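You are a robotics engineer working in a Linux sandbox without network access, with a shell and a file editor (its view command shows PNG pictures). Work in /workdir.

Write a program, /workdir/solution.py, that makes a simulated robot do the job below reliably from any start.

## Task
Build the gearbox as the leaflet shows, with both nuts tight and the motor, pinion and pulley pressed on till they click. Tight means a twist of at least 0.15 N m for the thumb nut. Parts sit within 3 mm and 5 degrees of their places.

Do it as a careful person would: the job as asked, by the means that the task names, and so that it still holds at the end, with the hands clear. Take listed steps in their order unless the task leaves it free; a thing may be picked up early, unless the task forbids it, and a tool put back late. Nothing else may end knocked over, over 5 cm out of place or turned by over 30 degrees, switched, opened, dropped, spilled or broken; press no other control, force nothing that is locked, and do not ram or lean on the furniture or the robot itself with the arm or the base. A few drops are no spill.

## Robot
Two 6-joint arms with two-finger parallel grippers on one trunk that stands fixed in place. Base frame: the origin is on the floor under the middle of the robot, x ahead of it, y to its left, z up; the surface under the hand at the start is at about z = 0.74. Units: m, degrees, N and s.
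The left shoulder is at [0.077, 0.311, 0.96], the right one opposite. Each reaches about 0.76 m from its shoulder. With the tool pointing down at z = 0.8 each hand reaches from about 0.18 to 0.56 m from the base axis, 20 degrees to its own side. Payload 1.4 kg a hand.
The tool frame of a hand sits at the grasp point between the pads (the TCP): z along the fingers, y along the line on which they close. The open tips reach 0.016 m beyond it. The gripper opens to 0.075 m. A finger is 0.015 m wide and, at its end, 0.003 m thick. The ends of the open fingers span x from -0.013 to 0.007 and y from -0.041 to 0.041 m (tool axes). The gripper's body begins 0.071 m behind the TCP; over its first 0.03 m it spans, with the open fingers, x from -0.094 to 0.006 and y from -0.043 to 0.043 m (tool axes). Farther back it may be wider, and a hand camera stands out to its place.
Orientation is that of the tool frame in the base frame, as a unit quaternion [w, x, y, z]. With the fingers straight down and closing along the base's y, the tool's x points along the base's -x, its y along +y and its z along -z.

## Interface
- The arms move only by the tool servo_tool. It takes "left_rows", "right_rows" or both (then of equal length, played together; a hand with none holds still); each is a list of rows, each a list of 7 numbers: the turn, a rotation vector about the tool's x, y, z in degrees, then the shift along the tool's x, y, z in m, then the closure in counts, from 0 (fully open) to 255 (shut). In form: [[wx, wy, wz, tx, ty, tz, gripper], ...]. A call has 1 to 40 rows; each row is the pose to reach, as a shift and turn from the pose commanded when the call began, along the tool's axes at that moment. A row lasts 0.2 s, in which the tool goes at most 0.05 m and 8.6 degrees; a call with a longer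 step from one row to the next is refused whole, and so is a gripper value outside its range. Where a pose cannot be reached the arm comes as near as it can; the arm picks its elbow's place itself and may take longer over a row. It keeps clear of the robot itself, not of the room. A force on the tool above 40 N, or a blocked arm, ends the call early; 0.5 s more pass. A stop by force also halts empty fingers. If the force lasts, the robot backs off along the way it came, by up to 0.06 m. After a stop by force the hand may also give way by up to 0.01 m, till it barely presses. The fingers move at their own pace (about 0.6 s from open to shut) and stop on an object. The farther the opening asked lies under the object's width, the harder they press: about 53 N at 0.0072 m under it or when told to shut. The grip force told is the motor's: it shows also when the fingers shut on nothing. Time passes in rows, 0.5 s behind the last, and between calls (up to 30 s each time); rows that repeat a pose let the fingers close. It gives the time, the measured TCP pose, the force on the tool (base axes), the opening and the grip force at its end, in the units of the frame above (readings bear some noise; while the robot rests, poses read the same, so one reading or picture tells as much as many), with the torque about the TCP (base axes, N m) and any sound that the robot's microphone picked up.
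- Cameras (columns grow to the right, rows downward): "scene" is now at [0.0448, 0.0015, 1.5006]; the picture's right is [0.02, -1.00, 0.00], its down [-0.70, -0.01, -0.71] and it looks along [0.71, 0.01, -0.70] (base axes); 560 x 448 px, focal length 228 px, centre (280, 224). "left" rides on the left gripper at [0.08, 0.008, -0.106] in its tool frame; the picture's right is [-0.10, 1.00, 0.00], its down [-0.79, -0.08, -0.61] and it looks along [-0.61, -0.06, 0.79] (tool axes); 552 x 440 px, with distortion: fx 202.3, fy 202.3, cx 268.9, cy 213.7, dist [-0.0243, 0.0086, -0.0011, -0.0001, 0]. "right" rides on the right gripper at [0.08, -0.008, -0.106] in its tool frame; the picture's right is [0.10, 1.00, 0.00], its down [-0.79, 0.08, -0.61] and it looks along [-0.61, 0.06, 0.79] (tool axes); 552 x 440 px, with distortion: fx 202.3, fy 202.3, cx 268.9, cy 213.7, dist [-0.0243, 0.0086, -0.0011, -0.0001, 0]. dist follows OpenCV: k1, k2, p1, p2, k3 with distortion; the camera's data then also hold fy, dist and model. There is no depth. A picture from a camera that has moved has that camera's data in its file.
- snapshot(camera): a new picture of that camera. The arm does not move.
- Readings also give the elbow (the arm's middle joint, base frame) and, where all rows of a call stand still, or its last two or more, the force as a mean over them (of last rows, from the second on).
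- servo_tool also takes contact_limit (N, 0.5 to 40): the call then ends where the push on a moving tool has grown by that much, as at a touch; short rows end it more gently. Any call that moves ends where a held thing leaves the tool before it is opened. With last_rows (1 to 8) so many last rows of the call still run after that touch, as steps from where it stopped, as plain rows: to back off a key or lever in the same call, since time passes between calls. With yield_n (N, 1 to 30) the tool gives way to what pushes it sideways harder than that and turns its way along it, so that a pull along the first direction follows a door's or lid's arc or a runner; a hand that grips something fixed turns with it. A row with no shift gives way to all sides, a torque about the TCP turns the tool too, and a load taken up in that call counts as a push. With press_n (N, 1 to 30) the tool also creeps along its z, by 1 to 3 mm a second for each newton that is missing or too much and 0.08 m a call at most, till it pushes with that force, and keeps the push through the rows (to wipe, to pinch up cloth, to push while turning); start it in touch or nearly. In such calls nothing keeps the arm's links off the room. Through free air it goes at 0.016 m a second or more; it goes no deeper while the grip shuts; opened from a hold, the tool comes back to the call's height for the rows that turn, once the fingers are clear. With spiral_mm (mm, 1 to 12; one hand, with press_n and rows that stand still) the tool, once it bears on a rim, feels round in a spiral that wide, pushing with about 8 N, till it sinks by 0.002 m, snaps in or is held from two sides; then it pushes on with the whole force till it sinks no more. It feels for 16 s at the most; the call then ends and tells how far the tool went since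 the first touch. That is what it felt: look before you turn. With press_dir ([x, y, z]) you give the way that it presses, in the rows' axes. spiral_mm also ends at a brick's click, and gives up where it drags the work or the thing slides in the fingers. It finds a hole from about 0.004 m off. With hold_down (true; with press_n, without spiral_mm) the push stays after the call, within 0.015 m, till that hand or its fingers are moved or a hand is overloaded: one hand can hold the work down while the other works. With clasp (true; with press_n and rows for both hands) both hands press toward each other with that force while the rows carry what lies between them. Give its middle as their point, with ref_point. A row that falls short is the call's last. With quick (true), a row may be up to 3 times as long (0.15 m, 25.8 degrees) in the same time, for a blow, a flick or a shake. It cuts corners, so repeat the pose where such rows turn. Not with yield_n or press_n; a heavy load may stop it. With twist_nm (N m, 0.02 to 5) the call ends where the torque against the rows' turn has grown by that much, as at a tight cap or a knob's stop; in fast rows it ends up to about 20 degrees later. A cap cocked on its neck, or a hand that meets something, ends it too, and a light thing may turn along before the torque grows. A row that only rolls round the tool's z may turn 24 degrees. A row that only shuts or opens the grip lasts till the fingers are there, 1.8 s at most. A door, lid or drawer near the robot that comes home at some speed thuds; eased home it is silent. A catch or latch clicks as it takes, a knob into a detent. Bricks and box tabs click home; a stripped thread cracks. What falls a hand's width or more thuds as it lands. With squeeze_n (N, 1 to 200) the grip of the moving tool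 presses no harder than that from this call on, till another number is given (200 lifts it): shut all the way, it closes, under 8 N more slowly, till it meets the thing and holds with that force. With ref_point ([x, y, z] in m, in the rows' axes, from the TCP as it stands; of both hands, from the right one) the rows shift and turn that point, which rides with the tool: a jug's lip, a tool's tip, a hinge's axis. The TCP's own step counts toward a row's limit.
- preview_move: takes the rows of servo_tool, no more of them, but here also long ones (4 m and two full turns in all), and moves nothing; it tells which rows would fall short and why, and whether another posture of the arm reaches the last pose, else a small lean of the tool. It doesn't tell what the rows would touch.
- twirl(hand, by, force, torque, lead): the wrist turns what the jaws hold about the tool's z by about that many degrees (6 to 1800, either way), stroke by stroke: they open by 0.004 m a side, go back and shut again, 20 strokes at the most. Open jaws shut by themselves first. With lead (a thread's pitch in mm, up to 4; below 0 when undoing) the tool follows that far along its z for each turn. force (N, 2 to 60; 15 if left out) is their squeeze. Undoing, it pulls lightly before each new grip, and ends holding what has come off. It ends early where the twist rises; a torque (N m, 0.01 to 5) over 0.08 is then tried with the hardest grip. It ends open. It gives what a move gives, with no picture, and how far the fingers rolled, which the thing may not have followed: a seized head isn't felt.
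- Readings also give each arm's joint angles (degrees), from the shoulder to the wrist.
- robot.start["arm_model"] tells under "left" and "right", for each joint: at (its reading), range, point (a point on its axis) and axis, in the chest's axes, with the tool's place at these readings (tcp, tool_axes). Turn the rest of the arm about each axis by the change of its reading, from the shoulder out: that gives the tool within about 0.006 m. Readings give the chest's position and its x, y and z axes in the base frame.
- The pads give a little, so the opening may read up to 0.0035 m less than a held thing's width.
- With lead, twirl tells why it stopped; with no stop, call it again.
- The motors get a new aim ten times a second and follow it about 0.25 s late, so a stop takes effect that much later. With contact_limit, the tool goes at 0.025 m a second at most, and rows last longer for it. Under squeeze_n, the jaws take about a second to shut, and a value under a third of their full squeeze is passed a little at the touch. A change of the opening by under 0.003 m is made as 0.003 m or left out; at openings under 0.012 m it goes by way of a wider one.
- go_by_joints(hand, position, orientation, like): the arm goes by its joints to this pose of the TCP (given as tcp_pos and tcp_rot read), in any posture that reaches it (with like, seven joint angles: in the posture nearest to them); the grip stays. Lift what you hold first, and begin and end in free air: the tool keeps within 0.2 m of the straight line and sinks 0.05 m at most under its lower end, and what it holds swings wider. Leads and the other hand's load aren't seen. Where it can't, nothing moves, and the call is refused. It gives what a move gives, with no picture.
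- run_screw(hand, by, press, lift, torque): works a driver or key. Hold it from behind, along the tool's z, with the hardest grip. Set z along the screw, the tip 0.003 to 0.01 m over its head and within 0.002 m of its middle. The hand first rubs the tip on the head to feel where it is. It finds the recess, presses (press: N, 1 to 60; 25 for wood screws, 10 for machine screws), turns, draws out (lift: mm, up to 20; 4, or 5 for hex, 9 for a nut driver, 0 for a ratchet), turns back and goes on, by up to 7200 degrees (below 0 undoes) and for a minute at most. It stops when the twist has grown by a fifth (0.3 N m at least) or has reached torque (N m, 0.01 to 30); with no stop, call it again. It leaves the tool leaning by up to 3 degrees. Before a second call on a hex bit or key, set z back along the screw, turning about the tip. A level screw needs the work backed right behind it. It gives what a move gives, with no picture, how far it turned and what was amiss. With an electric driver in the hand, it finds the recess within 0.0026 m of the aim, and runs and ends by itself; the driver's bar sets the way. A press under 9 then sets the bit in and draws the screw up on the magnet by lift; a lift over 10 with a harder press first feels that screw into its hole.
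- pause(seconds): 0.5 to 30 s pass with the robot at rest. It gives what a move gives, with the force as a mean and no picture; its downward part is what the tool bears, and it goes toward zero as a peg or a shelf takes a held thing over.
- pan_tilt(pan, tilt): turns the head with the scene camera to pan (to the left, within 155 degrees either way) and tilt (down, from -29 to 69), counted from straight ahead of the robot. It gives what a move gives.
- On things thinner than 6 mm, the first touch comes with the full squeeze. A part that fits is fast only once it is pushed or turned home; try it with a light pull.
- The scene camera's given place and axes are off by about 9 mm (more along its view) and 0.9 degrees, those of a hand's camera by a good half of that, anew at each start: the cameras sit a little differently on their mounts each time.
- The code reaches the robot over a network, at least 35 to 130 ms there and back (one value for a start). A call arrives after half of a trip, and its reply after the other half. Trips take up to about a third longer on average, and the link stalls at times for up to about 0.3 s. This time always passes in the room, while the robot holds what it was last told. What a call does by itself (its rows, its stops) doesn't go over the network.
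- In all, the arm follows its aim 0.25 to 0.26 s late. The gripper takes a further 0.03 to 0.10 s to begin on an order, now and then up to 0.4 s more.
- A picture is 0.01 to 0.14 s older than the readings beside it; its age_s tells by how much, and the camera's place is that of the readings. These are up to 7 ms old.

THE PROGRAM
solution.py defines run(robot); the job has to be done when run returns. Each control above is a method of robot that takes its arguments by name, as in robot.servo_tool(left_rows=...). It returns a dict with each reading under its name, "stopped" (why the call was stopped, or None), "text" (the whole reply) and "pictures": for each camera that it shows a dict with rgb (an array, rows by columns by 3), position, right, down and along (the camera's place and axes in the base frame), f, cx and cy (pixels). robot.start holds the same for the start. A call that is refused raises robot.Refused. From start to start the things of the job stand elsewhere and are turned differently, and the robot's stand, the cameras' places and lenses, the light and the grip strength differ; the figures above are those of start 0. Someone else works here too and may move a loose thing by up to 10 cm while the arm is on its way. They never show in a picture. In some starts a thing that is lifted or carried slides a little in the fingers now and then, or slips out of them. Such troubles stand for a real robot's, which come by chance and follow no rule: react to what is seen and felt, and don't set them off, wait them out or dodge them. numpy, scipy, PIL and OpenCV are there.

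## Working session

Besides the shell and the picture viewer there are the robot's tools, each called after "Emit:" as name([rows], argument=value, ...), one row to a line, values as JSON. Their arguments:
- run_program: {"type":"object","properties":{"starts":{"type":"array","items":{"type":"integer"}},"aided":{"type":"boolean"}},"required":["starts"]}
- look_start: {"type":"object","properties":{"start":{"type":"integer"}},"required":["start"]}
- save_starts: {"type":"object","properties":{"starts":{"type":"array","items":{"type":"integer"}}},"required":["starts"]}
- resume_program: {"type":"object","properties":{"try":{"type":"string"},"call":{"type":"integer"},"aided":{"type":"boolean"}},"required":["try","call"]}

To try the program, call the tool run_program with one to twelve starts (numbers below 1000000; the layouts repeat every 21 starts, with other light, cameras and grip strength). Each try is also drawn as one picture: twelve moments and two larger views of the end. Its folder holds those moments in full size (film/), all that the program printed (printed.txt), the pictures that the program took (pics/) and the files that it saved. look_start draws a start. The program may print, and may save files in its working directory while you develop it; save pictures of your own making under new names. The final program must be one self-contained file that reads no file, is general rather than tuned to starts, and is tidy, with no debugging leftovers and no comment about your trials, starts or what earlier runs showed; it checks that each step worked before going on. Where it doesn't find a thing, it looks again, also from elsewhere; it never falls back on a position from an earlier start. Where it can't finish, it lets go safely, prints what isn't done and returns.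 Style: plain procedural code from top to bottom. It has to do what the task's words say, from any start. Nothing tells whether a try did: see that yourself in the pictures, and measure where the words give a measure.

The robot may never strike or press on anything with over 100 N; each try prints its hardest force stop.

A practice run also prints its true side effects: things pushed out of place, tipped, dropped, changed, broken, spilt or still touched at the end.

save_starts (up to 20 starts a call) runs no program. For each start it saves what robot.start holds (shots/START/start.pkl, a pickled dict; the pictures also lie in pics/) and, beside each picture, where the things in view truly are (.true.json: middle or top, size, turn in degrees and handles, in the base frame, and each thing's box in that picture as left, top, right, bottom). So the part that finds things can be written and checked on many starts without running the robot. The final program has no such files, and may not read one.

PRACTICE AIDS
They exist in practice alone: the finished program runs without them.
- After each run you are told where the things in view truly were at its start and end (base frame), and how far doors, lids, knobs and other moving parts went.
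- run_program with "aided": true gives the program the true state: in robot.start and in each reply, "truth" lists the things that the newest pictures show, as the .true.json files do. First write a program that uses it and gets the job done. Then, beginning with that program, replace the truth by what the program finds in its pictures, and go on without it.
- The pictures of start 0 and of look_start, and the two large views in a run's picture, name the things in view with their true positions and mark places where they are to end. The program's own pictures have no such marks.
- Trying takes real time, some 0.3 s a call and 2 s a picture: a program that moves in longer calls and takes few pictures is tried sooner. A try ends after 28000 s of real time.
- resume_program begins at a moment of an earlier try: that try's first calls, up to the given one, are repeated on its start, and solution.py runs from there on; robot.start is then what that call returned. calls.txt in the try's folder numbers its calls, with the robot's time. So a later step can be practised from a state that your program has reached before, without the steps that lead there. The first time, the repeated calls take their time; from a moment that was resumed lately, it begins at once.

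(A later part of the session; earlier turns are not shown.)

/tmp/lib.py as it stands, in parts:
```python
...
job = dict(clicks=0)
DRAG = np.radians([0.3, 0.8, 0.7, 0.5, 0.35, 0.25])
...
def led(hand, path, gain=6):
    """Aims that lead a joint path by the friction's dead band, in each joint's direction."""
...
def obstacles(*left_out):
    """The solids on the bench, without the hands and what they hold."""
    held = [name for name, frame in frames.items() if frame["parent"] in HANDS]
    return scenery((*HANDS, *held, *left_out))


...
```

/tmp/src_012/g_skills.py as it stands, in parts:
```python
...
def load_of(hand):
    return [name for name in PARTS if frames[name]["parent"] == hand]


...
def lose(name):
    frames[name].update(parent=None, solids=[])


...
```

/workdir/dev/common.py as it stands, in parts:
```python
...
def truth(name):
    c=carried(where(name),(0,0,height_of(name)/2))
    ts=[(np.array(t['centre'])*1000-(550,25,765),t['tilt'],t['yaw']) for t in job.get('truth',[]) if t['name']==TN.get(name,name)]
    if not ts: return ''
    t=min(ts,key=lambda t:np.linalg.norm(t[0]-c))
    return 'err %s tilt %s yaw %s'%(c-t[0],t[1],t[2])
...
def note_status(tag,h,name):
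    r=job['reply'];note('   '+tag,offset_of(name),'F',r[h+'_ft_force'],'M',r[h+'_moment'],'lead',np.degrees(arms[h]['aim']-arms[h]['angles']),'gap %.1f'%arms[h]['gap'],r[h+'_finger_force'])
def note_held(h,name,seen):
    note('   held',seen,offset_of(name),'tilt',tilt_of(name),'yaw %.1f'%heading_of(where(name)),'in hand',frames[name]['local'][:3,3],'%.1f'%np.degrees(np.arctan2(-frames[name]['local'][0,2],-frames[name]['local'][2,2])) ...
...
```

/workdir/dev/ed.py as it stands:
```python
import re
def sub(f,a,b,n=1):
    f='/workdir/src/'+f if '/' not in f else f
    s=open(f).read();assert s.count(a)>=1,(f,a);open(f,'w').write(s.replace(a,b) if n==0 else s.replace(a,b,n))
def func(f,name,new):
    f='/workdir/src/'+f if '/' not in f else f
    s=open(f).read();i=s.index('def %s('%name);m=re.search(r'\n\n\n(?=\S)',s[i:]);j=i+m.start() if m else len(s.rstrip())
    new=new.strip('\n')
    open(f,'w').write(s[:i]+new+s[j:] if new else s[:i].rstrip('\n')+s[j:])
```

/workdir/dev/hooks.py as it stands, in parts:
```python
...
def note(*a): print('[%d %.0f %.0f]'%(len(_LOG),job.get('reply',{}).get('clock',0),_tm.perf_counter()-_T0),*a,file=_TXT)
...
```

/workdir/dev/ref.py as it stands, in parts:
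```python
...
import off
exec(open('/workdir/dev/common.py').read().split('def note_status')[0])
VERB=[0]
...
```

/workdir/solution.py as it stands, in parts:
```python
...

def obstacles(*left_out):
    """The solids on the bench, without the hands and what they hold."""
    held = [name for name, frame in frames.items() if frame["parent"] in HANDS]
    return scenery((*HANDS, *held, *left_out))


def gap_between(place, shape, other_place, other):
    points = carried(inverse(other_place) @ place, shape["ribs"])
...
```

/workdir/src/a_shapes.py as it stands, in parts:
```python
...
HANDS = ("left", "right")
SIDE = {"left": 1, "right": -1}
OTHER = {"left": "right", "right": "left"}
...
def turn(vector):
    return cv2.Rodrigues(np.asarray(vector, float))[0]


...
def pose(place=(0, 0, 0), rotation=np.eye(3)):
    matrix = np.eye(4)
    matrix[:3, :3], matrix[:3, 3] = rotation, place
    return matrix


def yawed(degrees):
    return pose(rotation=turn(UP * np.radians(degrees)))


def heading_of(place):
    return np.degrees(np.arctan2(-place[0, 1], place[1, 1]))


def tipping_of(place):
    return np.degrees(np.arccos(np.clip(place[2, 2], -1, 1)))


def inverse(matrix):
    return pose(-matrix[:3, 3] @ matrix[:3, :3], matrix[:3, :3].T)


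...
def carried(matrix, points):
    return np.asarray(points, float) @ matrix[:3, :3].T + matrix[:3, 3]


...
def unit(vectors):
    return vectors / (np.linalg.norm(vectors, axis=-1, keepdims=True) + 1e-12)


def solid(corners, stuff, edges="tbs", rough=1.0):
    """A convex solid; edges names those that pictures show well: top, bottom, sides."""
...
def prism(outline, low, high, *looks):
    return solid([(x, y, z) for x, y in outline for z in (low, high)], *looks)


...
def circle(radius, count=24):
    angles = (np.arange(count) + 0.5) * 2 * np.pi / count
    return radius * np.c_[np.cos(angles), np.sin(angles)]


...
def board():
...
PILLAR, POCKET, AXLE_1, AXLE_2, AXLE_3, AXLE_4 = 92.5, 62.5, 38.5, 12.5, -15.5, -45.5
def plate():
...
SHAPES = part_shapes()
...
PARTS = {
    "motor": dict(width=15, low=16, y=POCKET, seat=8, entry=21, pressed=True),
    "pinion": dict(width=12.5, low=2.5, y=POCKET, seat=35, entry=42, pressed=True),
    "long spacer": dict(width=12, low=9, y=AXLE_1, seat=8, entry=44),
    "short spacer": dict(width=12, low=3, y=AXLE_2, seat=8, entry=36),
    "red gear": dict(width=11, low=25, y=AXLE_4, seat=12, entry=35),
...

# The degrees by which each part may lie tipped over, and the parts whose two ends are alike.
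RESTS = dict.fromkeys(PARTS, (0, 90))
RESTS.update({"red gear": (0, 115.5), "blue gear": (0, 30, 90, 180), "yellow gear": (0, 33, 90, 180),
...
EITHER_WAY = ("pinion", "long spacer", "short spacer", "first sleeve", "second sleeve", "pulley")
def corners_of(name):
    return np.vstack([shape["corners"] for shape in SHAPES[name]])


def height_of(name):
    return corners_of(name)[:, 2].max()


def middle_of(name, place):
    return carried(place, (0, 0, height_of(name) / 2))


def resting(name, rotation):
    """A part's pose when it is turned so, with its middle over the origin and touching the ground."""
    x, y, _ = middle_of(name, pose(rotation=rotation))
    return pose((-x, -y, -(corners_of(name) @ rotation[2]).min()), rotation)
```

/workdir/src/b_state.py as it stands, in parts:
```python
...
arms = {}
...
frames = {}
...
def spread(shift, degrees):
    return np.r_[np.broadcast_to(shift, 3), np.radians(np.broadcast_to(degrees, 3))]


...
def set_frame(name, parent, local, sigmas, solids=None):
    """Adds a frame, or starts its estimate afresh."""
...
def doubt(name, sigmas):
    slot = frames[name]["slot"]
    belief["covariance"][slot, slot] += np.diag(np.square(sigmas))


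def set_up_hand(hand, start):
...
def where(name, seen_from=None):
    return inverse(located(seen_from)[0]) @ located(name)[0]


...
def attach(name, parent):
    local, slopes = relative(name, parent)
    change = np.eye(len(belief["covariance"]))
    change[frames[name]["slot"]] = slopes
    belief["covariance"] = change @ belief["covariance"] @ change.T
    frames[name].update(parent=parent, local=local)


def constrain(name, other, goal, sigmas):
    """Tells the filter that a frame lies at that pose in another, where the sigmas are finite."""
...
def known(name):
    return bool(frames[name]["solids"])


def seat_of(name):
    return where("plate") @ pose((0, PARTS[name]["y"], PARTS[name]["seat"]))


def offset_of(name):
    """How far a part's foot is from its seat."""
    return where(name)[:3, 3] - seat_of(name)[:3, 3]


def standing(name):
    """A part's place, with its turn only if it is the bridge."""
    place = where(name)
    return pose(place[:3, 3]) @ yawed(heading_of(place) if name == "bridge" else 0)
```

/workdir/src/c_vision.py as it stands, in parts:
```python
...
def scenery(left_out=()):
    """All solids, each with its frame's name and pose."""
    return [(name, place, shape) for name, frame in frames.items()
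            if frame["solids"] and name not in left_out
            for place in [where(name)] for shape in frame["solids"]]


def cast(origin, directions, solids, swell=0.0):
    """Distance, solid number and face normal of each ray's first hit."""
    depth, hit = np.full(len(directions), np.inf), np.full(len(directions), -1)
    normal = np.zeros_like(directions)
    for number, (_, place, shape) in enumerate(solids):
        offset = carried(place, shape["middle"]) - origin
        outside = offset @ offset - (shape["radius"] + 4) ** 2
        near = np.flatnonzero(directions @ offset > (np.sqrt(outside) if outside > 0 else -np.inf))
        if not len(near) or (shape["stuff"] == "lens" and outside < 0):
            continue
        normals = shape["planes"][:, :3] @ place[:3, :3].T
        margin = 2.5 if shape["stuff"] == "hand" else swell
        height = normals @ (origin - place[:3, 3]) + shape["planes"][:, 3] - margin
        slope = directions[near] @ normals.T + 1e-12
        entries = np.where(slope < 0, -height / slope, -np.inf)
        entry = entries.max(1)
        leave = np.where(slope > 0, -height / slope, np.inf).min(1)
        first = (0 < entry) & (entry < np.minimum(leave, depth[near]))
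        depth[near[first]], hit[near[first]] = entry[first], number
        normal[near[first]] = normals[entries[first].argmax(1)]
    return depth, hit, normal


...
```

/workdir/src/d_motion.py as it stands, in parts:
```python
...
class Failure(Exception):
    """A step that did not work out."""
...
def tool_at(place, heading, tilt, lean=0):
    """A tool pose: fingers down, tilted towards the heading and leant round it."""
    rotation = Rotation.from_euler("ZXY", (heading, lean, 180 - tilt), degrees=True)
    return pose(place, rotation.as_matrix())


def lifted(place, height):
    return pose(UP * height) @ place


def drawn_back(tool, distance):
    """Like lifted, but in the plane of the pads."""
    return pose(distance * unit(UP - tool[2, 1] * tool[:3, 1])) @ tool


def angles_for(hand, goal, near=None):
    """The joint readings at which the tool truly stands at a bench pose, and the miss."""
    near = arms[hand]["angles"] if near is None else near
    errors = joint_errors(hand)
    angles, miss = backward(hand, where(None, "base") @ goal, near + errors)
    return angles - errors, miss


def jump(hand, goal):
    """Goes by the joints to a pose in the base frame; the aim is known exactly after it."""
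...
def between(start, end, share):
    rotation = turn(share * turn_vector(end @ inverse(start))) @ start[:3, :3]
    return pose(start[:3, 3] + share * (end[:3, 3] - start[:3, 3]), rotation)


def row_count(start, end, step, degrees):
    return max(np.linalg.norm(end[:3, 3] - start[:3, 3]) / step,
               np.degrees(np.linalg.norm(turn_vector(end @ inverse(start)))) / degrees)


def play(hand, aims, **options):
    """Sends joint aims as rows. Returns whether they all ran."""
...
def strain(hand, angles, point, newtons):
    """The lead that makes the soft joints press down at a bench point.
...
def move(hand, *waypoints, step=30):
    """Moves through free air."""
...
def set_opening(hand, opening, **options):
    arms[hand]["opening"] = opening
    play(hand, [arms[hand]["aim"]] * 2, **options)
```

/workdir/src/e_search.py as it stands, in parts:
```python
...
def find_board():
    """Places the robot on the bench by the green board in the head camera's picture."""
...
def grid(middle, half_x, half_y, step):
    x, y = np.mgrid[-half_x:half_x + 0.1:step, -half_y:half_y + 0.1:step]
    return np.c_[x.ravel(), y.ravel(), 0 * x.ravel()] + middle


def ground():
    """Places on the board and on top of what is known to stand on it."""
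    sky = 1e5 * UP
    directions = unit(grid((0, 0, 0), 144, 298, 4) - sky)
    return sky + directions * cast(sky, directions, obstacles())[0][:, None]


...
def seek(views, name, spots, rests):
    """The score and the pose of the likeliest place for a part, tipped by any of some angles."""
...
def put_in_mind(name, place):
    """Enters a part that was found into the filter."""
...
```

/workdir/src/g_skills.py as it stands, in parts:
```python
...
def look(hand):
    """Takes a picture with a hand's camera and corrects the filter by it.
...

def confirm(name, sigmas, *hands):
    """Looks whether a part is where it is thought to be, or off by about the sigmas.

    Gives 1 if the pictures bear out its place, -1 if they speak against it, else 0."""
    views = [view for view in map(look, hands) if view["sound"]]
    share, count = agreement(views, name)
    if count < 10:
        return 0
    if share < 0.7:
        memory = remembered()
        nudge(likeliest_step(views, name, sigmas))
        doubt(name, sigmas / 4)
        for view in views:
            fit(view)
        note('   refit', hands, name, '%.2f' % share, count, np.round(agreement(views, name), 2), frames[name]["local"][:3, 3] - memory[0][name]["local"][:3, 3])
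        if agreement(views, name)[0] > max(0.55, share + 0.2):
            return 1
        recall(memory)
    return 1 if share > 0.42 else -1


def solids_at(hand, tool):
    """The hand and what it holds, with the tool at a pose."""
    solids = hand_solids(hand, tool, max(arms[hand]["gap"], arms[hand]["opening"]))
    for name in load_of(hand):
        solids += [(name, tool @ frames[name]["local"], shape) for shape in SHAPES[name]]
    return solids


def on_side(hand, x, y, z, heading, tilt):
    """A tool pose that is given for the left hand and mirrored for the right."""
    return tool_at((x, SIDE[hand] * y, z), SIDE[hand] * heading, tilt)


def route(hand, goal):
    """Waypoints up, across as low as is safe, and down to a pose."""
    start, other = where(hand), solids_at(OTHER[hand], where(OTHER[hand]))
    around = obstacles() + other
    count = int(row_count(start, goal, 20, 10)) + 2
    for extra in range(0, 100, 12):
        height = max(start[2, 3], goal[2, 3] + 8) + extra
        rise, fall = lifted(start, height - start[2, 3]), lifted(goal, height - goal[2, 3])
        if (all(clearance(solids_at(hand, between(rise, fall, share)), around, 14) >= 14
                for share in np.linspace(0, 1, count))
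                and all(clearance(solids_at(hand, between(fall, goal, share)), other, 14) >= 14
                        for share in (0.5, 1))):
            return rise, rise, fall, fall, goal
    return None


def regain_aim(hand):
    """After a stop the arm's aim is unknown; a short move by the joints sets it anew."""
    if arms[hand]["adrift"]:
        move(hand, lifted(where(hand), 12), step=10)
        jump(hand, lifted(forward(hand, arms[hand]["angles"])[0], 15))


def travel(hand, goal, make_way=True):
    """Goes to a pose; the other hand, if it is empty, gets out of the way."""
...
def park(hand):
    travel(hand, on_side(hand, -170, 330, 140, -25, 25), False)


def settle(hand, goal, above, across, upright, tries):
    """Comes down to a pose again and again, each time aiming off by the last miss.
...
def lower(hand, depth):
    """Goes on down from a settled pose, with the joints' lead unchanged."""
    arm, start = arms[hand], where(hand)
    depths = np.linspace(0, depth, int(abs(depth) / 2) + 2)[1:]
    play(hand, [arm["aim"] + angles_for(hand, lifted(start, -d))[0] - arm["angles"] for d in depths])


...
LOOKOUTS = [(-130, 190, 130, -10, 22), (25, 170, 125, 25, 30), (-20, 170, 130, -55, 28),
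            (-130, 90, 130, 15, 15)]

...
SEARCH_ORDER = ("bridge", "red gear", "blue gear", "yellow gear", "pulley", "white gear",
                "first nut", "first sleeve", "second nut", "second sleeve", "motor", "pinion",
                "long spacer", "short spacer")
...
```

```bash
cd /workdir; cat > src/f_plan.py <<'E'


# ---------------------------------------------------------------- planning

TIP = np.array([6.7, 0, 16])
PAD = np.array([1.2, 0, 11])


def hand_solids(hand, tool, opening):
    solids = [(hand, tool, shape) for shape in frames[hand]["solids"]]
    for side in (-1, 1):
        place = tool @ pose((0, side * opening / 2, 0))
        solids += [(hand, place, shape) for shape in frames[hand, side]["solids"]]
    return solids


def part_solids(name, place):
    return [(name, place, shape) for shape in SHAPES[name]]


def solids_at(hand, tool):
    """The hand and what it holds, with the tool at a pose."""
    solids = hand_solids(hand, tool, max(arms[hand]["gap"], arms[hand]["opening"]))
    for name in load_of(hand):
        solids += part_solids(name, tool @ frames[name]["local"])
    return solids


def gap_between(place, shape, other_place, other):
    points = carried(inverse(other_place) @ place, shape["ribs"])
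    return (points @ other["planes"][:, :3].T + other["planes"][:, 3]).max(1).min()


def clearance(moving, still, enough=10.0):
    """The least distance between two sets of solids, up to what is enough."""
    middles = np.array([carried(place, shape["middle"]) for _, place, shape in still])
    radii = np.array([shape["radius"] for _, _, shape in still])
    for _, place, shape in moving:
        apart = (carried(inverse(place), middles) @ shape["planes"][:, :3].T
                 + shape["planes"][:, 3]).max(1) - radii
        for i in np.flatnonzero(apart < enough):
            enough = min(enough, gap_between(place, shape, *still[i][1:]),
                         gap_between(*still[i][1:], place, shape))
    return enough


def clear_of(moving, still, distance):
    return clearance(moving, still, distance) >= distance


def above_board(solids):
    return [solid for solid in solids if solid[2]["stuff"] not in ("board", "label")]


def ease(hand, tool):
    """How many degrees the arm stays from its joints' ends and from full stretch at a pose."""
    start = np.radians([0, 30, 80, 35, 90, 0])
    angles, miss = angles_for(hand, tool, start)
    low, high = arms[hand]["limits"].T
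    margins = np.degrees(np.minimum(angles - low, high - angles))
    return -90 if miss > 0.5 else min(margins[2] - 20, 4 * (margins.min() - 6))


def tool_with(point, place, heading, tilt, lean=0):
    """The tool's pose that has one of its points at a place."""
    return tool_at(place, heading, tilt, lean) @ pose(-point)


def grip_pose(name, heading, tilt, lean=0):
    """The tool's pose on an upright part, with the fingertips just short of its axis."""
    return tool_with(TIP, carried(yawed(heading), (-1.5, 0, PARTS[name]["low"])), heading, tilt, lean)


def worth(hand, tool, opening, around):
    """How good a gripping pose is by its room and its reach."""
    reach = min(ease(hand, tool), ease(hand, lifted(tool, 40)))
    if reach <= 5:
        return -np.inf
    room = clearance(hand_solids(hand, tool, opening), around, 5)
    twist = abs(heading_of(tool) + SIDE[hand] * 25)
    return room + min(room, 2) + 3 * min(room, 0) + min(reach, 52) / 8 + min(reach, 35) / 10 - twist / 40


def sweep_of(hand, name, tilt):
    """The headings from which and to which a hand can turn a nut."""
    headings = [heading for heading in range(-90, 91, 5)
                if ease(hand, seat_of(name) @ grip_pose(name, heading, tilt)) > 25]
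    return max(headings, default=0), min(headings, default=0)


def best_plan(name, plans):
    value, plan = max(plans, key=lambda pair: pair[0])
    if value < -20:
        raise Failure(f"there is no way to take hold of the {name}")
    return plan


def plan_bridge_grip():
    """The bar is taken across its width, with the hand leaning as far as reach and room need."""
    plans, around = [], above_board(obstacles("bridge"))
    for hand in HANDS:
        for lean in (0, 7, 14, 20):
            grip = grip_pose("bridge", -90 * SIDE[hand], 45, lean * SIDE[hand])
            floor = 1.5 + 16 * np.sin(np.radians(lean)) - where("bridge")[2, 3]
            grip = lifted(grip, max(0, floor - PARTS["bridge"]["low"]))
            tool = standing("bridge") @ grip
            reach, room = ease(hand, tool), clearance(hand_solids(hand, tool, 32), around, 2)
            value = min(reach, 35) - lean / 10 + 5 * room if reach > 0 else -np.inf
            plans.append((value, dict(hand=hand, grip=grip, set_down=grip, put=-90 * SIDE[hand],
                                      opening=32, above=40)))
    return best_plan("bridge", plans)


def plan_grip(name):
    """The hand, its grip on an upright part, and its heading at the seat.

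    The motor is taken by its flats, which squares it up between the pads."""
    if name == "bridge":
        return plan_bridge_grip()
    part, here, around, plans = PARTS[name], standing(name), above_board(obstacles(name)), []
    for hand in HANDS:
        fetches = puts = SIDE[hand] * np.arange(-100, 61, 10)
        if name == "motor":
            fetches, puts = heading_of(where(name)) + np.array([-190, -180, -170, -10, 0, 10]), (-90, 90)
        for tilt in (26, 31, 36, 42, 48):
            at_start, fetch = max((worth(hand, here @ grip_pose(name, heading, tilt), part["width"] + 16, around),
                                   heading) for heading in fetches)
            at_seat, put = max((worth(hand, seat_of(name) @ grip_pose(name, heading, tilt), part["width"] + 5, around),
                                heading) for heading in puts)
            value = at_start + at_seat - tilt / (3 if part.get("pressed") else 5)
            if name in NUTS:
                value -= np.diff(sweep_of(hand, name, tilt))[0] / 15
            plans.append((value, dict(hand=hand, grip=grip_pose(name, fetch, tilt), put=put, tilt=tilt,
                                      set_down=grip_pose(name, put, tilt), opening=part["width"] + 16,
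                                      above=height_of(name) - part["low"] + 15)))
    return best_plan(name, plans)


def plan_righting(name):
    """A grip on a part that is tipped over, from which the wrist can turn it farthest up."""
    place, around, plans = where(name), above_board(obstacles()), []
    corners, tipped = carried(place, corners_of(name)), tipping_of(place)
    pad = middle_of(name, place)
    pad[2] = max(pad[2], corners[:, 2].min() + 9)
    bearing = np.degrees(np.arctan2(place[1, 2], place[0, 2]))
    either_way = name in EITHER_WAY or tipped > 160
    for hand in HANDS:
        for away in range(0, 360, 30 if tipped > 160 else 90):
            by_ends = away % 180 and tipped < 160
            opening = 15 + (height_of(name) if by_ends else PARTS[name]["width"])
            for tilt in (52, 42, 30, 15, 0, -20, -35):
                turns = (52 - tilt) * (away == 0 or either_way), (35 + tilt) * (away == 180 or either_way)
                gain = -30 if by_ends else min(max(turns), tipped)
                tool = tool_with(PAD, pad, bearing + away, tilt)
                value = worth(hand, tool, opening, around) + gain / 10 - abs(tilt - 25) / 40
                plans.append((value, dict(hand=hand, grip=inverse(standing(name)) @ tool, opening=opening,
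                                          above=np.ptp(corners[:, 2]) + 15)))
    return best_plan(name, plans)


def plan_put_down(hand, name):
    """A tool pose that sets a held part down on a free spot, as nearly upright as can be."""
    tool, local, around, choices = where(hand), frames[name]["local"], obstacles(), []
    for degrees in range(-99, 100, 3):
        rotation = (yawed(-heading_of(tool)) @ tool)[:3, :3] @ turn((0, np.radians(degrees), 0))
        tipped = tipping_of(rotation @ local[:3, :3])
        rests = [rest for rest in RESTS[name] if -4 < tipped - rest < 15]
        if name in EITHER_WAY and tipped > 165:
            tipped, rests = 180 - tipped, [0]
        place = resting(name, rotation @ local[:3, :3]) @ inverse(local)
        if rests and clear_of(hand_solids(hand, place, 20), scenery_of_board(), 1.2):
            choices.append((max(tipped, rests[0] + 5) + abs(degrees) / 100, place))
    spots = sorted(grid((0, 0, 0), 100, 240, 40), key=lambda spot: np.hypot(3 * (spot[0] + 100), spot[1]))
    for _, place in sorted(choices, key=lambda pair: pair[0]):
        for spot in spots[:20]:
            for heading in SIDE[hand] * np.array([-90, -70, -45, -20, 20, 60]):
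                tool = pose(spot) @ yawed(heading) @ place
                if (ease(hand, tool) > 20 and ease(hand, lifted(tool, 50)) > 10
                        and clear_of(part_solids(name, tool @ local), above_board(around), 25)
                        and clear_of(hand_solids(hand, tool, 60), above_board(around), 8)):
                    return tool
    raise Failure(f"there is no room to put the {name} down")


def eye_at(hand, eye, heading, tilt):
    return tool_with(frames[hand + " camera"]["local"][:3, 3], eye, heading, tilt)


def plan_peek(target, bearing):
    """A hand and a pose from which its camera sees a point from near by."""
    around = obstacles()
    for rise in (70, 90, 115):
        eye = target + carried(yawed(bearing), (-rise, 0, rise))
        for hand in sorted(HANDS, key=lambda hand: -SIDE[hand] * eye[1]):
            for tilt in (30, 42):
                tool = eye_at(hand, eye, bearing, tilt)
                if ease(hand, tool) > 15 and clear_of(hand_solids(hand, tool, 75), around, 18):
                    return hand, tool
    return None


def plan_watch(hand, name):
    """A pose from which a hand's camera will see the other hand bring a part onto its pin."""
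    part, worker, side = PARTS[name], OTHER[hand], -SIDE[hand]
    entry = lifted(seat_of(name), part["entry"] - part["seat"])
    target = carried(entry, (0, SIDE[hand] * PILLAR if name == "bridge" else 0, 0))
    around, working, choices = obstacles(), [], []
    for place in (seat_of(name), lifted(entry, 25)):
        working += hand_solids(worker, place @ arms[worker]["set_down"], part["width"] + 10)
        working += part_solids(name, place)
    for bearing in range(10, 91, 10):
        apart = abs(side * bearing - arms[worker]["put"])
        for distance in (150, 180, 210, 250):
            for rise in (40, 70, 100):
                for aside in (-45, -32, -18, 0, 20):
                    cost = distance / 30 + abs(min(apart, 110) - 70) / 12 + rise / 40 + abs(aside + 25) / 40
                    choices.append((cost, bearing, distance, rise, aside))
    for _, bearing, distance, rise, aside in sorted(choices):
        eye = target + carried(yawed(side * bearing), (-distance, 0, rise))
        tool = eye_at(hand, eye, side * (bearing + aside), 42)
        solids = hand_solids(hand, tool, 75)
        sight = unit(target + [(0, 0, 0), (0, 0, 15), (12, 0, 5), (-12, 0, 5), (0, 12, 5), (0, -12, 5)] - eye)
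        if (np.isinf(cast(eye, sight, solids)[0]).all() and clear_of(solids, working, 28)
                and clear_of(solids, around, 18) and ease(hand, tool) > 5):
            return tool
    return None
E
python3 - <<'E'
import sys;sys.path.insert(0,'/workdir/dev')
from ed import *
sub('f_plan.py','''clear_of(hand_solids(hand, place, 20), scenery_of_board(), 1.2)''','''clear_of(hand_solids(hand, place, 20), around[:1], 1.2)''')
sub('c_vision.py','''def cast(''','''def obstacles(*left_out):
    """The solids on the bench, the board first, without the hands and what they hold."""
    held = [name for name, frame in frames.items() if frame["parent"] in HANDS]
    return scenery((*HANDS, *held, *left_out))


def cast(''')
sub('a_shapes.py','''RESTS = dict''','''RESTS = dict''')
sub('a_shapes.py','''
# The degrees by''','''NUTS = ("first nut", "second nut")

# The degrees by''')
sub('g_skills.py','> 0.5\n','> 0.45\n')
sub('g_skills.py','''    views = [view for view in map(look, hands) if view["sound"]]
''','''    views = sound_looks(*hands)
    if not views:
        raise Failure("the pictures do not match the bench")
''')
sub('g_skills.py','''def confirm(''','''def sound_looks(*hands):
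    return [view for view in map(look, hands) if view["sound"]]


def confirm(''')
func('g_skills.py','solids_at','')
sub('g_skills.py','''(all(clearance(solids_at(hand, between(rise, fall, share)), around, 14) >= 14''','''(all(clear_of(solids_at(hand, between(rise, fall, share)), around, 14)''')
sub('g_skills.py','''clearance(solids_at(hand, between(fall, goal, share)), other, 14) >= 14''','''clear_of(solids_at(hand, between(fall, goal, share)), other, 14)''')
func('g_skills.py','survey','''
def inspect(views, name):
    """Looks from near by and from several sides at a part, to see just where and how it rests."""
    middle, enough = middle_of(name, where(name)), len(views) + 3
    for bearing in (-70, 70, 0, -35, 35):
        peek = plan_peek(middle, bearing) if len(views) < enough else None
        if peek:
            arms[peek[0]]["opening"] = 75
            travel(*peek)
            views += sound_looks(peek[0])
    lose(name)
    spots = ground()
    score, place = seek(views, name, spots[np.hypot(*(spots - middle).T[:2]) < 45], RESTS[name])
    note('inspect', name, len(views), middle_of(name, place), tipping_of(place), score)
    if score > 0.2:
        put_in_mind(name, place)


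def survey(undisturbed=False):
    """Seeks the parts whose places are not known, from more places as long as one is missing."""
    views = []
    for number, lookout in enumerate(LOOKOUTS):
        for hand in HANDS:
            arms[hand]["opening"] = 75
            travel(hand, on_side(hand, *lookout))
            views += sound_looks(hand)
        for name in [name for name in SEARCH_ORDER if number and not known(name)]:
            score, place = seek(views, name, ground(), (0,) if undisturbed else RESTS[name])
            note('search', name, middle_of(name, place), tipping_of(place), heading_of(place), score)
            if score > (0.27 if undisturbed and number < 3 else 0.15):
                put_in_mind(name, place)
                if not undisturbed:
                    inspect(views, name)
        if all(map(known, PARTS)):
            return
''')
sub('g_skills.py','''(-130, 90, 130, 15, 15)]''','''(-130, 90, 130, 15, 15), (60, 110, 125, -75, 35), (-60, 130, 150, 50, 20)]''')
E
cat > src/h_parts.py <<'E'


# ---------------------------------------------------------------- handling parts

MOVED = spread((6, 6, 0), 0)
SLID = spread((4, 0.3, 4), (0.5, 10, 0.5))


def take_hold(hand, name):
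    """Tells the filter that the part now rides between the pads."""
    arms[hand]["held gap"], place = arms[hand]["gap"], where(name)
    if name == "bridge" or tipped_over(name):
        attach(name, hand)
        doubt(name, spread((1, 2, 1), 2))
        return
    frames[name].update(parent=None, local=place @ yawed(heading_of(where(hand)) - heading_of(place)))
    attach(name, hand)
    local = frames[name]["local"]
    doubt(name, spread((0.4, 2, 0.4), (2, 1, 2)))
    axis = unit(local[:3, 2] * (1, 0, 1))
    square = pose(local[:3, 3] * (1, 0, 1), turn(np.cross(local[:3, 2], axis)) @ local[:3, :3])
    constrain(name, hand, square, spread((np.inf, 0.15, np.inf), (0.4, np.inf, 0.4)))


def tool_over(hand, name, height):
    """The tool's pose that holds a part upright over its seat, with its foot at a height."""
    goal = lifted(seat_of(name), height - PARTS[name]["seat"])
    return goal @ yawed(0 if name == "bridge" else arms[hand]["put"]) @ inverse(frames[name]["local"])


def tipped_over(name):
    return tipping_of(where(name)) > 20


def foot_height(name):
    """The height of the highest point of a part's underside."""
    corners = corners_of(name)
    return carried(where(name, "plate"), corners[corners[:, 2] == 0])[:, 2].max()


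def on_its_pin(name):
    return np.hypot(*offset_of(name)[:2]) < 3.5 and foot_height(name) < PARTS[name]["entry"] - 2.5


def seated(name):
    return on_its_pin(name) and foot_height(name) < PARTS[name]["seat"] + 1.8


def go_and_watch(hand):
    """Sends a hand to its watching pose, if it is not there and the way is free."""
    goal = arms[hand]["watch"]
    arms[hand]["opening"] = 75
    note('   watch', None if goal is None else (goal[:3, 3], heading_of(goal)))
    if goal is not None and row_count(where(hand), goal, 25, 10) > 1 and route(hand, goal):
        travel(hand, goal, False)
        look(hand)


def let_go(hand):
    arm = arms[hand]
    for name in load_of(hand):
        attach(name, None)
        doubt(name, spread((0.5, 0.5, 2), 1))
    set_opening(hand, arm["gap"] + 10)
    move(hand, drawn_back(where(hand), min(arm["above"] + 3, 35)), step=10)


def fetch(name):
    """Takes hold of a part wherever it is, and returns the hand."""
    upright = not tipped_over(name)
    plan = plan_grip(name) if upright else plan_righting(name)
    hand, grip, above = plan["hand"], plan["grip"], plan["above"]
    note('=====', name, hand, 'tilt %.0f' % (180 - tipping_of(grip)), heading_of(grip), plan.get("put"), upright)
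    arm = arms[hand]
    arm.update(plan)
    travel(hand, drawn_back(standing(name) @ grip, above))
    if upright:
        arms[OTHER[hand]]["watch"] = plan_watch(OTHER[hand], name)
        go_and_watch(OTHER[hand])
    for heights in ((above - 7, 0), ()):
        if confirm(name, MOVED, hand) < (1 if heights else 0):
            lose(name)
            raise Failure(f"the {name} is not where it was")
        if heights:
            move(hand, *(drawn_back(standing(name) @ grip, height) for height in heights), step=10)
    goal = standing(name) @ grip
    settle(hand, goal, drawn_back(goal, 6), 2, 1.4, 5)
    if where(hand)[2, 3] > goal[2, 3] + 1.2:
        lower(hand, where(hand)[2, 3] - goal[2, 3])
    note('pick', where(name)[:3, 3], 'off', where(hand)[:3, 3] - (standing(name) @ grip)[:3, 3])
    set_opening(hand, 0, squeeze_n=200)
    note('gap', arm["gap"], job["reply"][hand + "_finger_force"])
    PARTS[name]["tried"] = True
    too_wide = arm["gap"] - PARTS[name]["width"] + 1.5
    if upright and name == "motor" and too_wide > 2.5:
        put_in_mind(name, standing(name) @ yawed(heading_of(grip) + 90))
        raise Failure("the motor's flats face the other way")
    if arm["gap"] < 4 or (upright and abs(too_wide) > 3.5):
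        lose(name)
        raise Failure(f"the fingers missed the {name}")
    take_hold(hand, name)
    return hand


def put_down(hand, name):
    """Sets a held part down on a free spot, turned as far upright as the wrist allows."""
    regain_aim(hand)
    move(hand, lifted(where(hand), 22), step=10)
    goal = plan_put_down(hand, name)
    note('put down', goal[:3, 3], heading_of(goal), 'tilt %.0f' % (180 - tipping_of(goal)), tipping_of(goal @ frames[name]["local"]))
    travel(hand, lifted(goal, 16))
    look(hand)
    settle(hand, lifted(goal, 3), lifted(goal, 9), 3, 1.5, 3)
    lower(hand, where(hand)[2, 3] - goal[2, 3] + 0.5)
    arms[hand]["above"] = 35
    let_go(hand)
    inspect([], name)


def check_hold(hand, name):
    """Sees with both cameras where the part sits in the fingers."""
    doubt(name, SLID / 10)
    seen = confirm(name, SLID, hand, OTHER[hand])
    note_held(hand, name, seen)


def bear_down(hand, name, height, newtons):
    """The aim that presses a part down when its foot is at a height."""
    angles = angles_for(hand, tool_over(hand, name, height))[0]
    return angles + arms[hand]["drag"].mean(0) + strain(hand, angles, seat_of(name)[:3, 3], newtons)


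def wiggle(hand, name, radius, degrees):
    """Presses a part lightly on what it rests on and moves it round in small circles."""
    arm, tool, foot = arms[hand], where(hand), where(name)[:3, 3]
    middle = bear_down(hand, name, foot[2] - 1, 3.5)
    aims = []
    for angle in np.arange(12) * np.pi / 3:
        shifted = pose(foot + radius * np.array([np.cos(angle), np.sin(angle), 0]))
        moved = shifted @ yawed(degrees * np.sin(1.5 * angle)) @ pose(-foot) @ tool
        aims.append(middle + angles_for(hand, moved)[0] - arm["angles"])
    play(hand, aims + [middle])
    note_status('wiggle', hand, name)


def enter(hand, name):
    """Carries a part to its pin and threads it on."""
    entry = PARTS[name]["entry"]
    move(hand, lifted(where(hand), 22), step=10)
    if name == "bridge":
        confirm(name, SLID, hand)
    for _ in range(3):
        travel(hand, tool_over(hand, name, entry + 7))
        go_and_watch(OTHER[hand])
        check_hold(hand, name)
        settle(hand, tool_over(hand, name, entry + 4), tool_over(hand, name, entry + 10), 0.9, 2, 3)
        lower(hand, where(name)[2, 3] - entry + 4)
        note_status('down', hand, name)
        for radius in (1.5, 2, 2.7):
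            if on_its_pin(name):
                return
            if radius > 1.5:
                check_hold(hand, name)
            wiggle(hand, name, radius, radius / 2 * (name in ("motor", "bridge")))
        if on_its_pin(name):
            return
    raise Failure(f"the {name} does not go on")


def press(hand, name):
    """Presses a part harder and harder till it clicks. The arm keeps up the last forces only briefly."""
    height, clicks = PARTS[name]["seat"], job["clicks"]
    for newtons in (9, 14, 19, 24, 31, 38):
        aims = [bear_down(hand, name, height, force) for force in (min(newtons, 22), newtons, newtons)]
        play(hand, aims if newtons > 25 else aims[1:], quick=newtons > 25)
        note_status('press %d' % newtons, hand, name)
        if job["clicks"] > clicks:
            return


def seat(hand, name):
    """Slides a part down its pin, and presses it home if it has to click."""
    part, clicks = PARTS[name], job["clicks"]
    heights = np.linspace(where(name)[2, 3], part["seat"], int(abs(offset_of(name)[2]) / 4) + 2)[1:]
    path = [angles_for(hand, tool_over(hand, name, height))[0] for height in heights]
    play(hand, led(hand, path, 2) + [bear_down(hand, name, part["seat"], 3)])
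    note_status('seat', hand, name)
    for degrees in (4, 8, 0):
        if part.get("pressed") and job["clicks"] == clicks and offset_of(name)[2] < 4:
            press(hand, name)
        play(hand, [bear_down(hand, name, part["seat"], 0.8)] * 2)
        check_hold(hand, name)
        part["fast"] |= job["clicks"] > clicks
        if (part["fast"] if part.get("pressed") else seated(name)) or not degrees:
            return
        wiggle(hand, name, 1, degrees if name.endswith("gear") else 0.5)


def swing(hand, name, tool, heading, newtons=0, **options):
    """Turns a tool pose about a nut's axis to a heading, pressing down along the axis."""
    axis, path = seat_of(name)[:3, 3], [arms[hand]["angles"]]
    degrees = heading - heading_of(tool)
    for angle in np.linspace(0, degrees, int(abs(degrees) / 7.5) + 2)[1:]:
        path.append(angles_for(hand, pose(axis) @ yawed(angle) @ pose(-axis) @ tool, path[-1])[0])
    forces = newtons * np.minimum(np.arange(len(path) - 1)[::-1] / 3, 1)
    aims = [aim + strain(hand, angles, axis, force)
            for aim, angles, force in zip(led(hand, path[1:]), path[1:], forces)]
    if not play(hand, aims, **options):
        raise Failure(f"the {hand} arm was stopped at the {name}")


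def tighten(hand, name, start, end):
    """Turns a nut on in small steps under a hard grip. Returns whether the wrist felt it go tight."""
    set_opening(hand, 0, squeeze_n=50)
    arm, tool, axis = arms[hand], where(hand), seat_of(name)[:3, 3]
    lead, angles = arm["aim"] - arm["angles"], arm["angles"]
    for degrees in range(4, start - end + 1, 4):
        before, angles = angles, angles_for(hand, pose(axis) @ yawed(-degrees) @ pose(-axis) @ tool, angles)[0]
        lead = np.clip(lead + 6 * (angles - before), *arm["drag"])
        if not play(hand, [angles + lead]):
            raise Failure(f"the {hand} arm was stopped at the {name}")
        note_status('tighten %d head %.1f' % (degrees, heading_of(where(hand))), hand, name)
        if job["reply"][hand + "_moment"][2] > 0.42:
            return True
    return False


def screw_on(hand, name):
    """Runs a nut down stroke by stroke under a light grip, which slips once it is down."""
    part, tilt = PARTS[name], arms[hand]["tilt"]
    park(OTHER[hand])
    start, end = sweep_of(hand, name, tilt)
    swing(hand, name, where(hand), start, 2.5, squeeze_n=14)
    swing(hand, name, where(hand), end, 3.5)
    confirm(name, SLID / 4, hand)
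    note_status('first turn %d %d' % (start, end), hand, name)
    if not on_its_pin(name):
        raise Failure(f"the {name} has not caught the thread")
    height = where(name, "plate")[2, 3]
    set_frame(name, "plate", pose((0, part["y"], height)), spread((0.3, 0.3, 1), 0.5))
    for stroke in range(30):
        set_opening(hand, 42)
        if confirm(name, spread((0.5, 0.5, 2), 0), hand) < 0 and not stroke:
            lose(name)
            raise Failure(f"the {name} has come off")
        note('     open', stroke, offset_of(name), truth(name))
        down = offset_of(name)[2] < 0.3 or stroke * (start - end) > 8 * 360
        swing(hand, name, standing(name) @ grip_pose(name, end, tilt), start)
        if not down:
            set_opening(hand, 0, squeeze_n=14)
            swing(hand, name, where(hand), end, 3.5 if stroke < 3 else 0)
            note_status('turned', hand, name)
        elif tighten(hand, name, start, end):
            part["fast"] = True
            return
        sunk = np.clip(offset_of(name)[2], 0, PITCH * (start - end) / 360)
        frames[name]["local"] = lifted(frames[name]["local"], -sunk)
        doubt(name, spread((0, 0, 0.3), 0))
    raise Failure(f"the {name} does not get tight")
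E
cat > src/i_run.py <<'E'


# ---------------------------------------------------------------- the job

def set_up(robot):
    """Starts the filter, finds the board and the parts, and notes the pegs that they stand on."""
    job.update(robot=robot)
    frames["board"] = dict(parent=None, local=pose(), solids=board())
    set_frame("base", None, pose(), spread(0, 0))
    set_frame("plate", None, pose((-5, 2.5, 0)), spread((1, 1, 0), (0, 0, 0.4)), plate())
    for name, part in PARTS.items():
        set_frame(name, None, pose(), spread(0, 0))
        part.update(tried=False, fast=False)
    for hand in HANDS:
        set_up_hand(hand, robot.start)
        arms[hand].update(opening=75, drag=np.array([-DRAG, DRAG]), aligned=False)
    for hand in HANDS:
        jump(hand, tool_at((330, SIDE[hand] * 400, 1000), 0, 25))
    find_board()
    for hand in HANDS:
        move(hand, on_side(hand, *LOOKOUTS[0]))


def note_pegs():
    """The parts are served on pegs, which stay behind."""
    for name in PARTS:
        if known(name) and name not in ("bridge", "motor"):
            x, y, z = where(name)[:3, 3]
            frames["board"]["solids"].append(prism(circle(2.5, 8) + (x, y), z, min(z + 9, 14), "wood", ""))


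def free_hands():
    """Leaves a held part on its pin, or else on a free spot."""
    for hand in HANDS:
        for name in load_of(hand):
            if not on_its_pin(name):
                put_down(hand, name)
        if arms[hand]["opening"] == 0:
            let_go(hand)


def done(name):
    needs_force = PARTS[name].get("pressed") or name in NUTS
    return known(name) and seated(name) and (PARTS[name]["fast"] or not needs_force)


def fit_part(name):
    """One go at a part, from whatever state it is in."""
    free_hands()
    if not known(name):
        survey()
    if not known(name):
        raise Failure(f"the {name} is not to be seen")
    if tipped_over(name):
        put_down(fetch(name), name)
    elif not done(name):
        hand = fetch(name)
        if not on_its_pin(name):
            enter(hand, name)
        if name in NUTS:
            screw_on(hand, name)
        else:
            seat(hand, name)
        let_go(hand)
        seen = confirm(name, spread(2, 3), hand, OTHER[hand])
        note('LEFT', name, seen, offset_of(name), lean_of(name), 'fast', PARTS[name]["fast"], truth(name))
        if seen < 0 and not PARTS[name]["fast"]:
            inspect([], name)


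def build(name):
    """Fits a part, starting over where a step fails. Returns whether it is done."""
    for _ in range(8):
        try:
            fit_part(name)
            if done(name):
                return True
        except Failure as failure:
            print(f"At the {name}: {failure}.")
            note('FAILURE', failure)
    return False


def finish():
    """Lets go of what is held, if need be where it is, and takes the hands away."""
    try:
        free_hands()
    except Failure as failure:
        print(f"At the end: {failure}.")
    for hand in HANDS:
        try:
            if arms[hand]["opening"] == 0:
                let_go(hand)
            park(hand)
        except Failure as failure:
            print(f"At the end: {failure}.")


def run(robot):
    try:
        set_up(robot)
    except Failure as failure:
        print(f"Nothing is built: {failure}.")
        return
    left_to_do = list(PARTS)
    try:
        survey(undisturbed=True)
        note_pegs()
    except Failure as failure:
        print(f"At the survey: {failure}.")
    while left_to_do and build(left_to_do[0]):
        left_to_do.pop(0)
    finish()
    print("Not done: " + ", ".join(left_to_do) + "." if left_to_do else "The gearbox is built.")
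E
python3 - <<'E'
import sys;sys.path.insert(0,'/workdir/dev')
from ed import *
sub('a_shapes.py','NUTS = ("first nut", "second nut")\n','NUTS = ("first nut", "second nut")\nPITCH = 1.0\n')
sub('/workdir/dev/common.py','tilt_of','lean_of',0)
E
```

```text
(no output)
```

```bash
cd /workdir; ls; wc -l src/*; ls dev; cat dev/build.sh
```

```text
__pycache__
dev
pics
runs
shots
solution.py
src
start0
  231 src/a_shapes.py
  224 src/b_state.py
  308 src/c_vision.py
  164 src/d_motion.py
  157 src/e_search.py
  226 src/f_plan.py
  172 src/g_skills.py
  259 src/h_parts.py
  114 src/i_run.py
 1855 total
ba.pkl
ba.py
build.sh
common.py
e1.py
e2.py
e3.py
e4.py
ed.py
hooks.py
kin.py
lib0.py
lib1.py
m2.py
mock.py
model0.py
mont.py
off.py
rec.py
ref.py
replay.py
src_012
surveys.pkl
t1.py
t2.py
t3.py
t4.py
t5.py
t6.py
t7.py
tints.pkl
u1.py
u2.py
u3.py
u4.py
u5.py
u6.py
u7.py
u8.py
v1.py
v2.py
v3.py
v4.py
v5.py
v6.pkl
v6.py
vis.py
w1.py
w2.py
w3.py
w4.py
w5.py
w6.py
w7.py
x1.py
x2.py
x3.py
x4.py
x5.py
x6.py
y1.py
y2.py
y3.py
y4.py
y5.py
y6.py
y7.py
z1.py
z2.py
z3.py
#!/bin/sh
# build.sh [experiment]
cd /workdir
if [ -n "$1" ]; then cat src/[a-z]_*.py dev/hooks.py dev/common.py dev/$1.py > solution.py; else cat src/[a-z]_*.py > solution.py; fi
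python3 -m py_compile solution.py && wc -l solution.py
```

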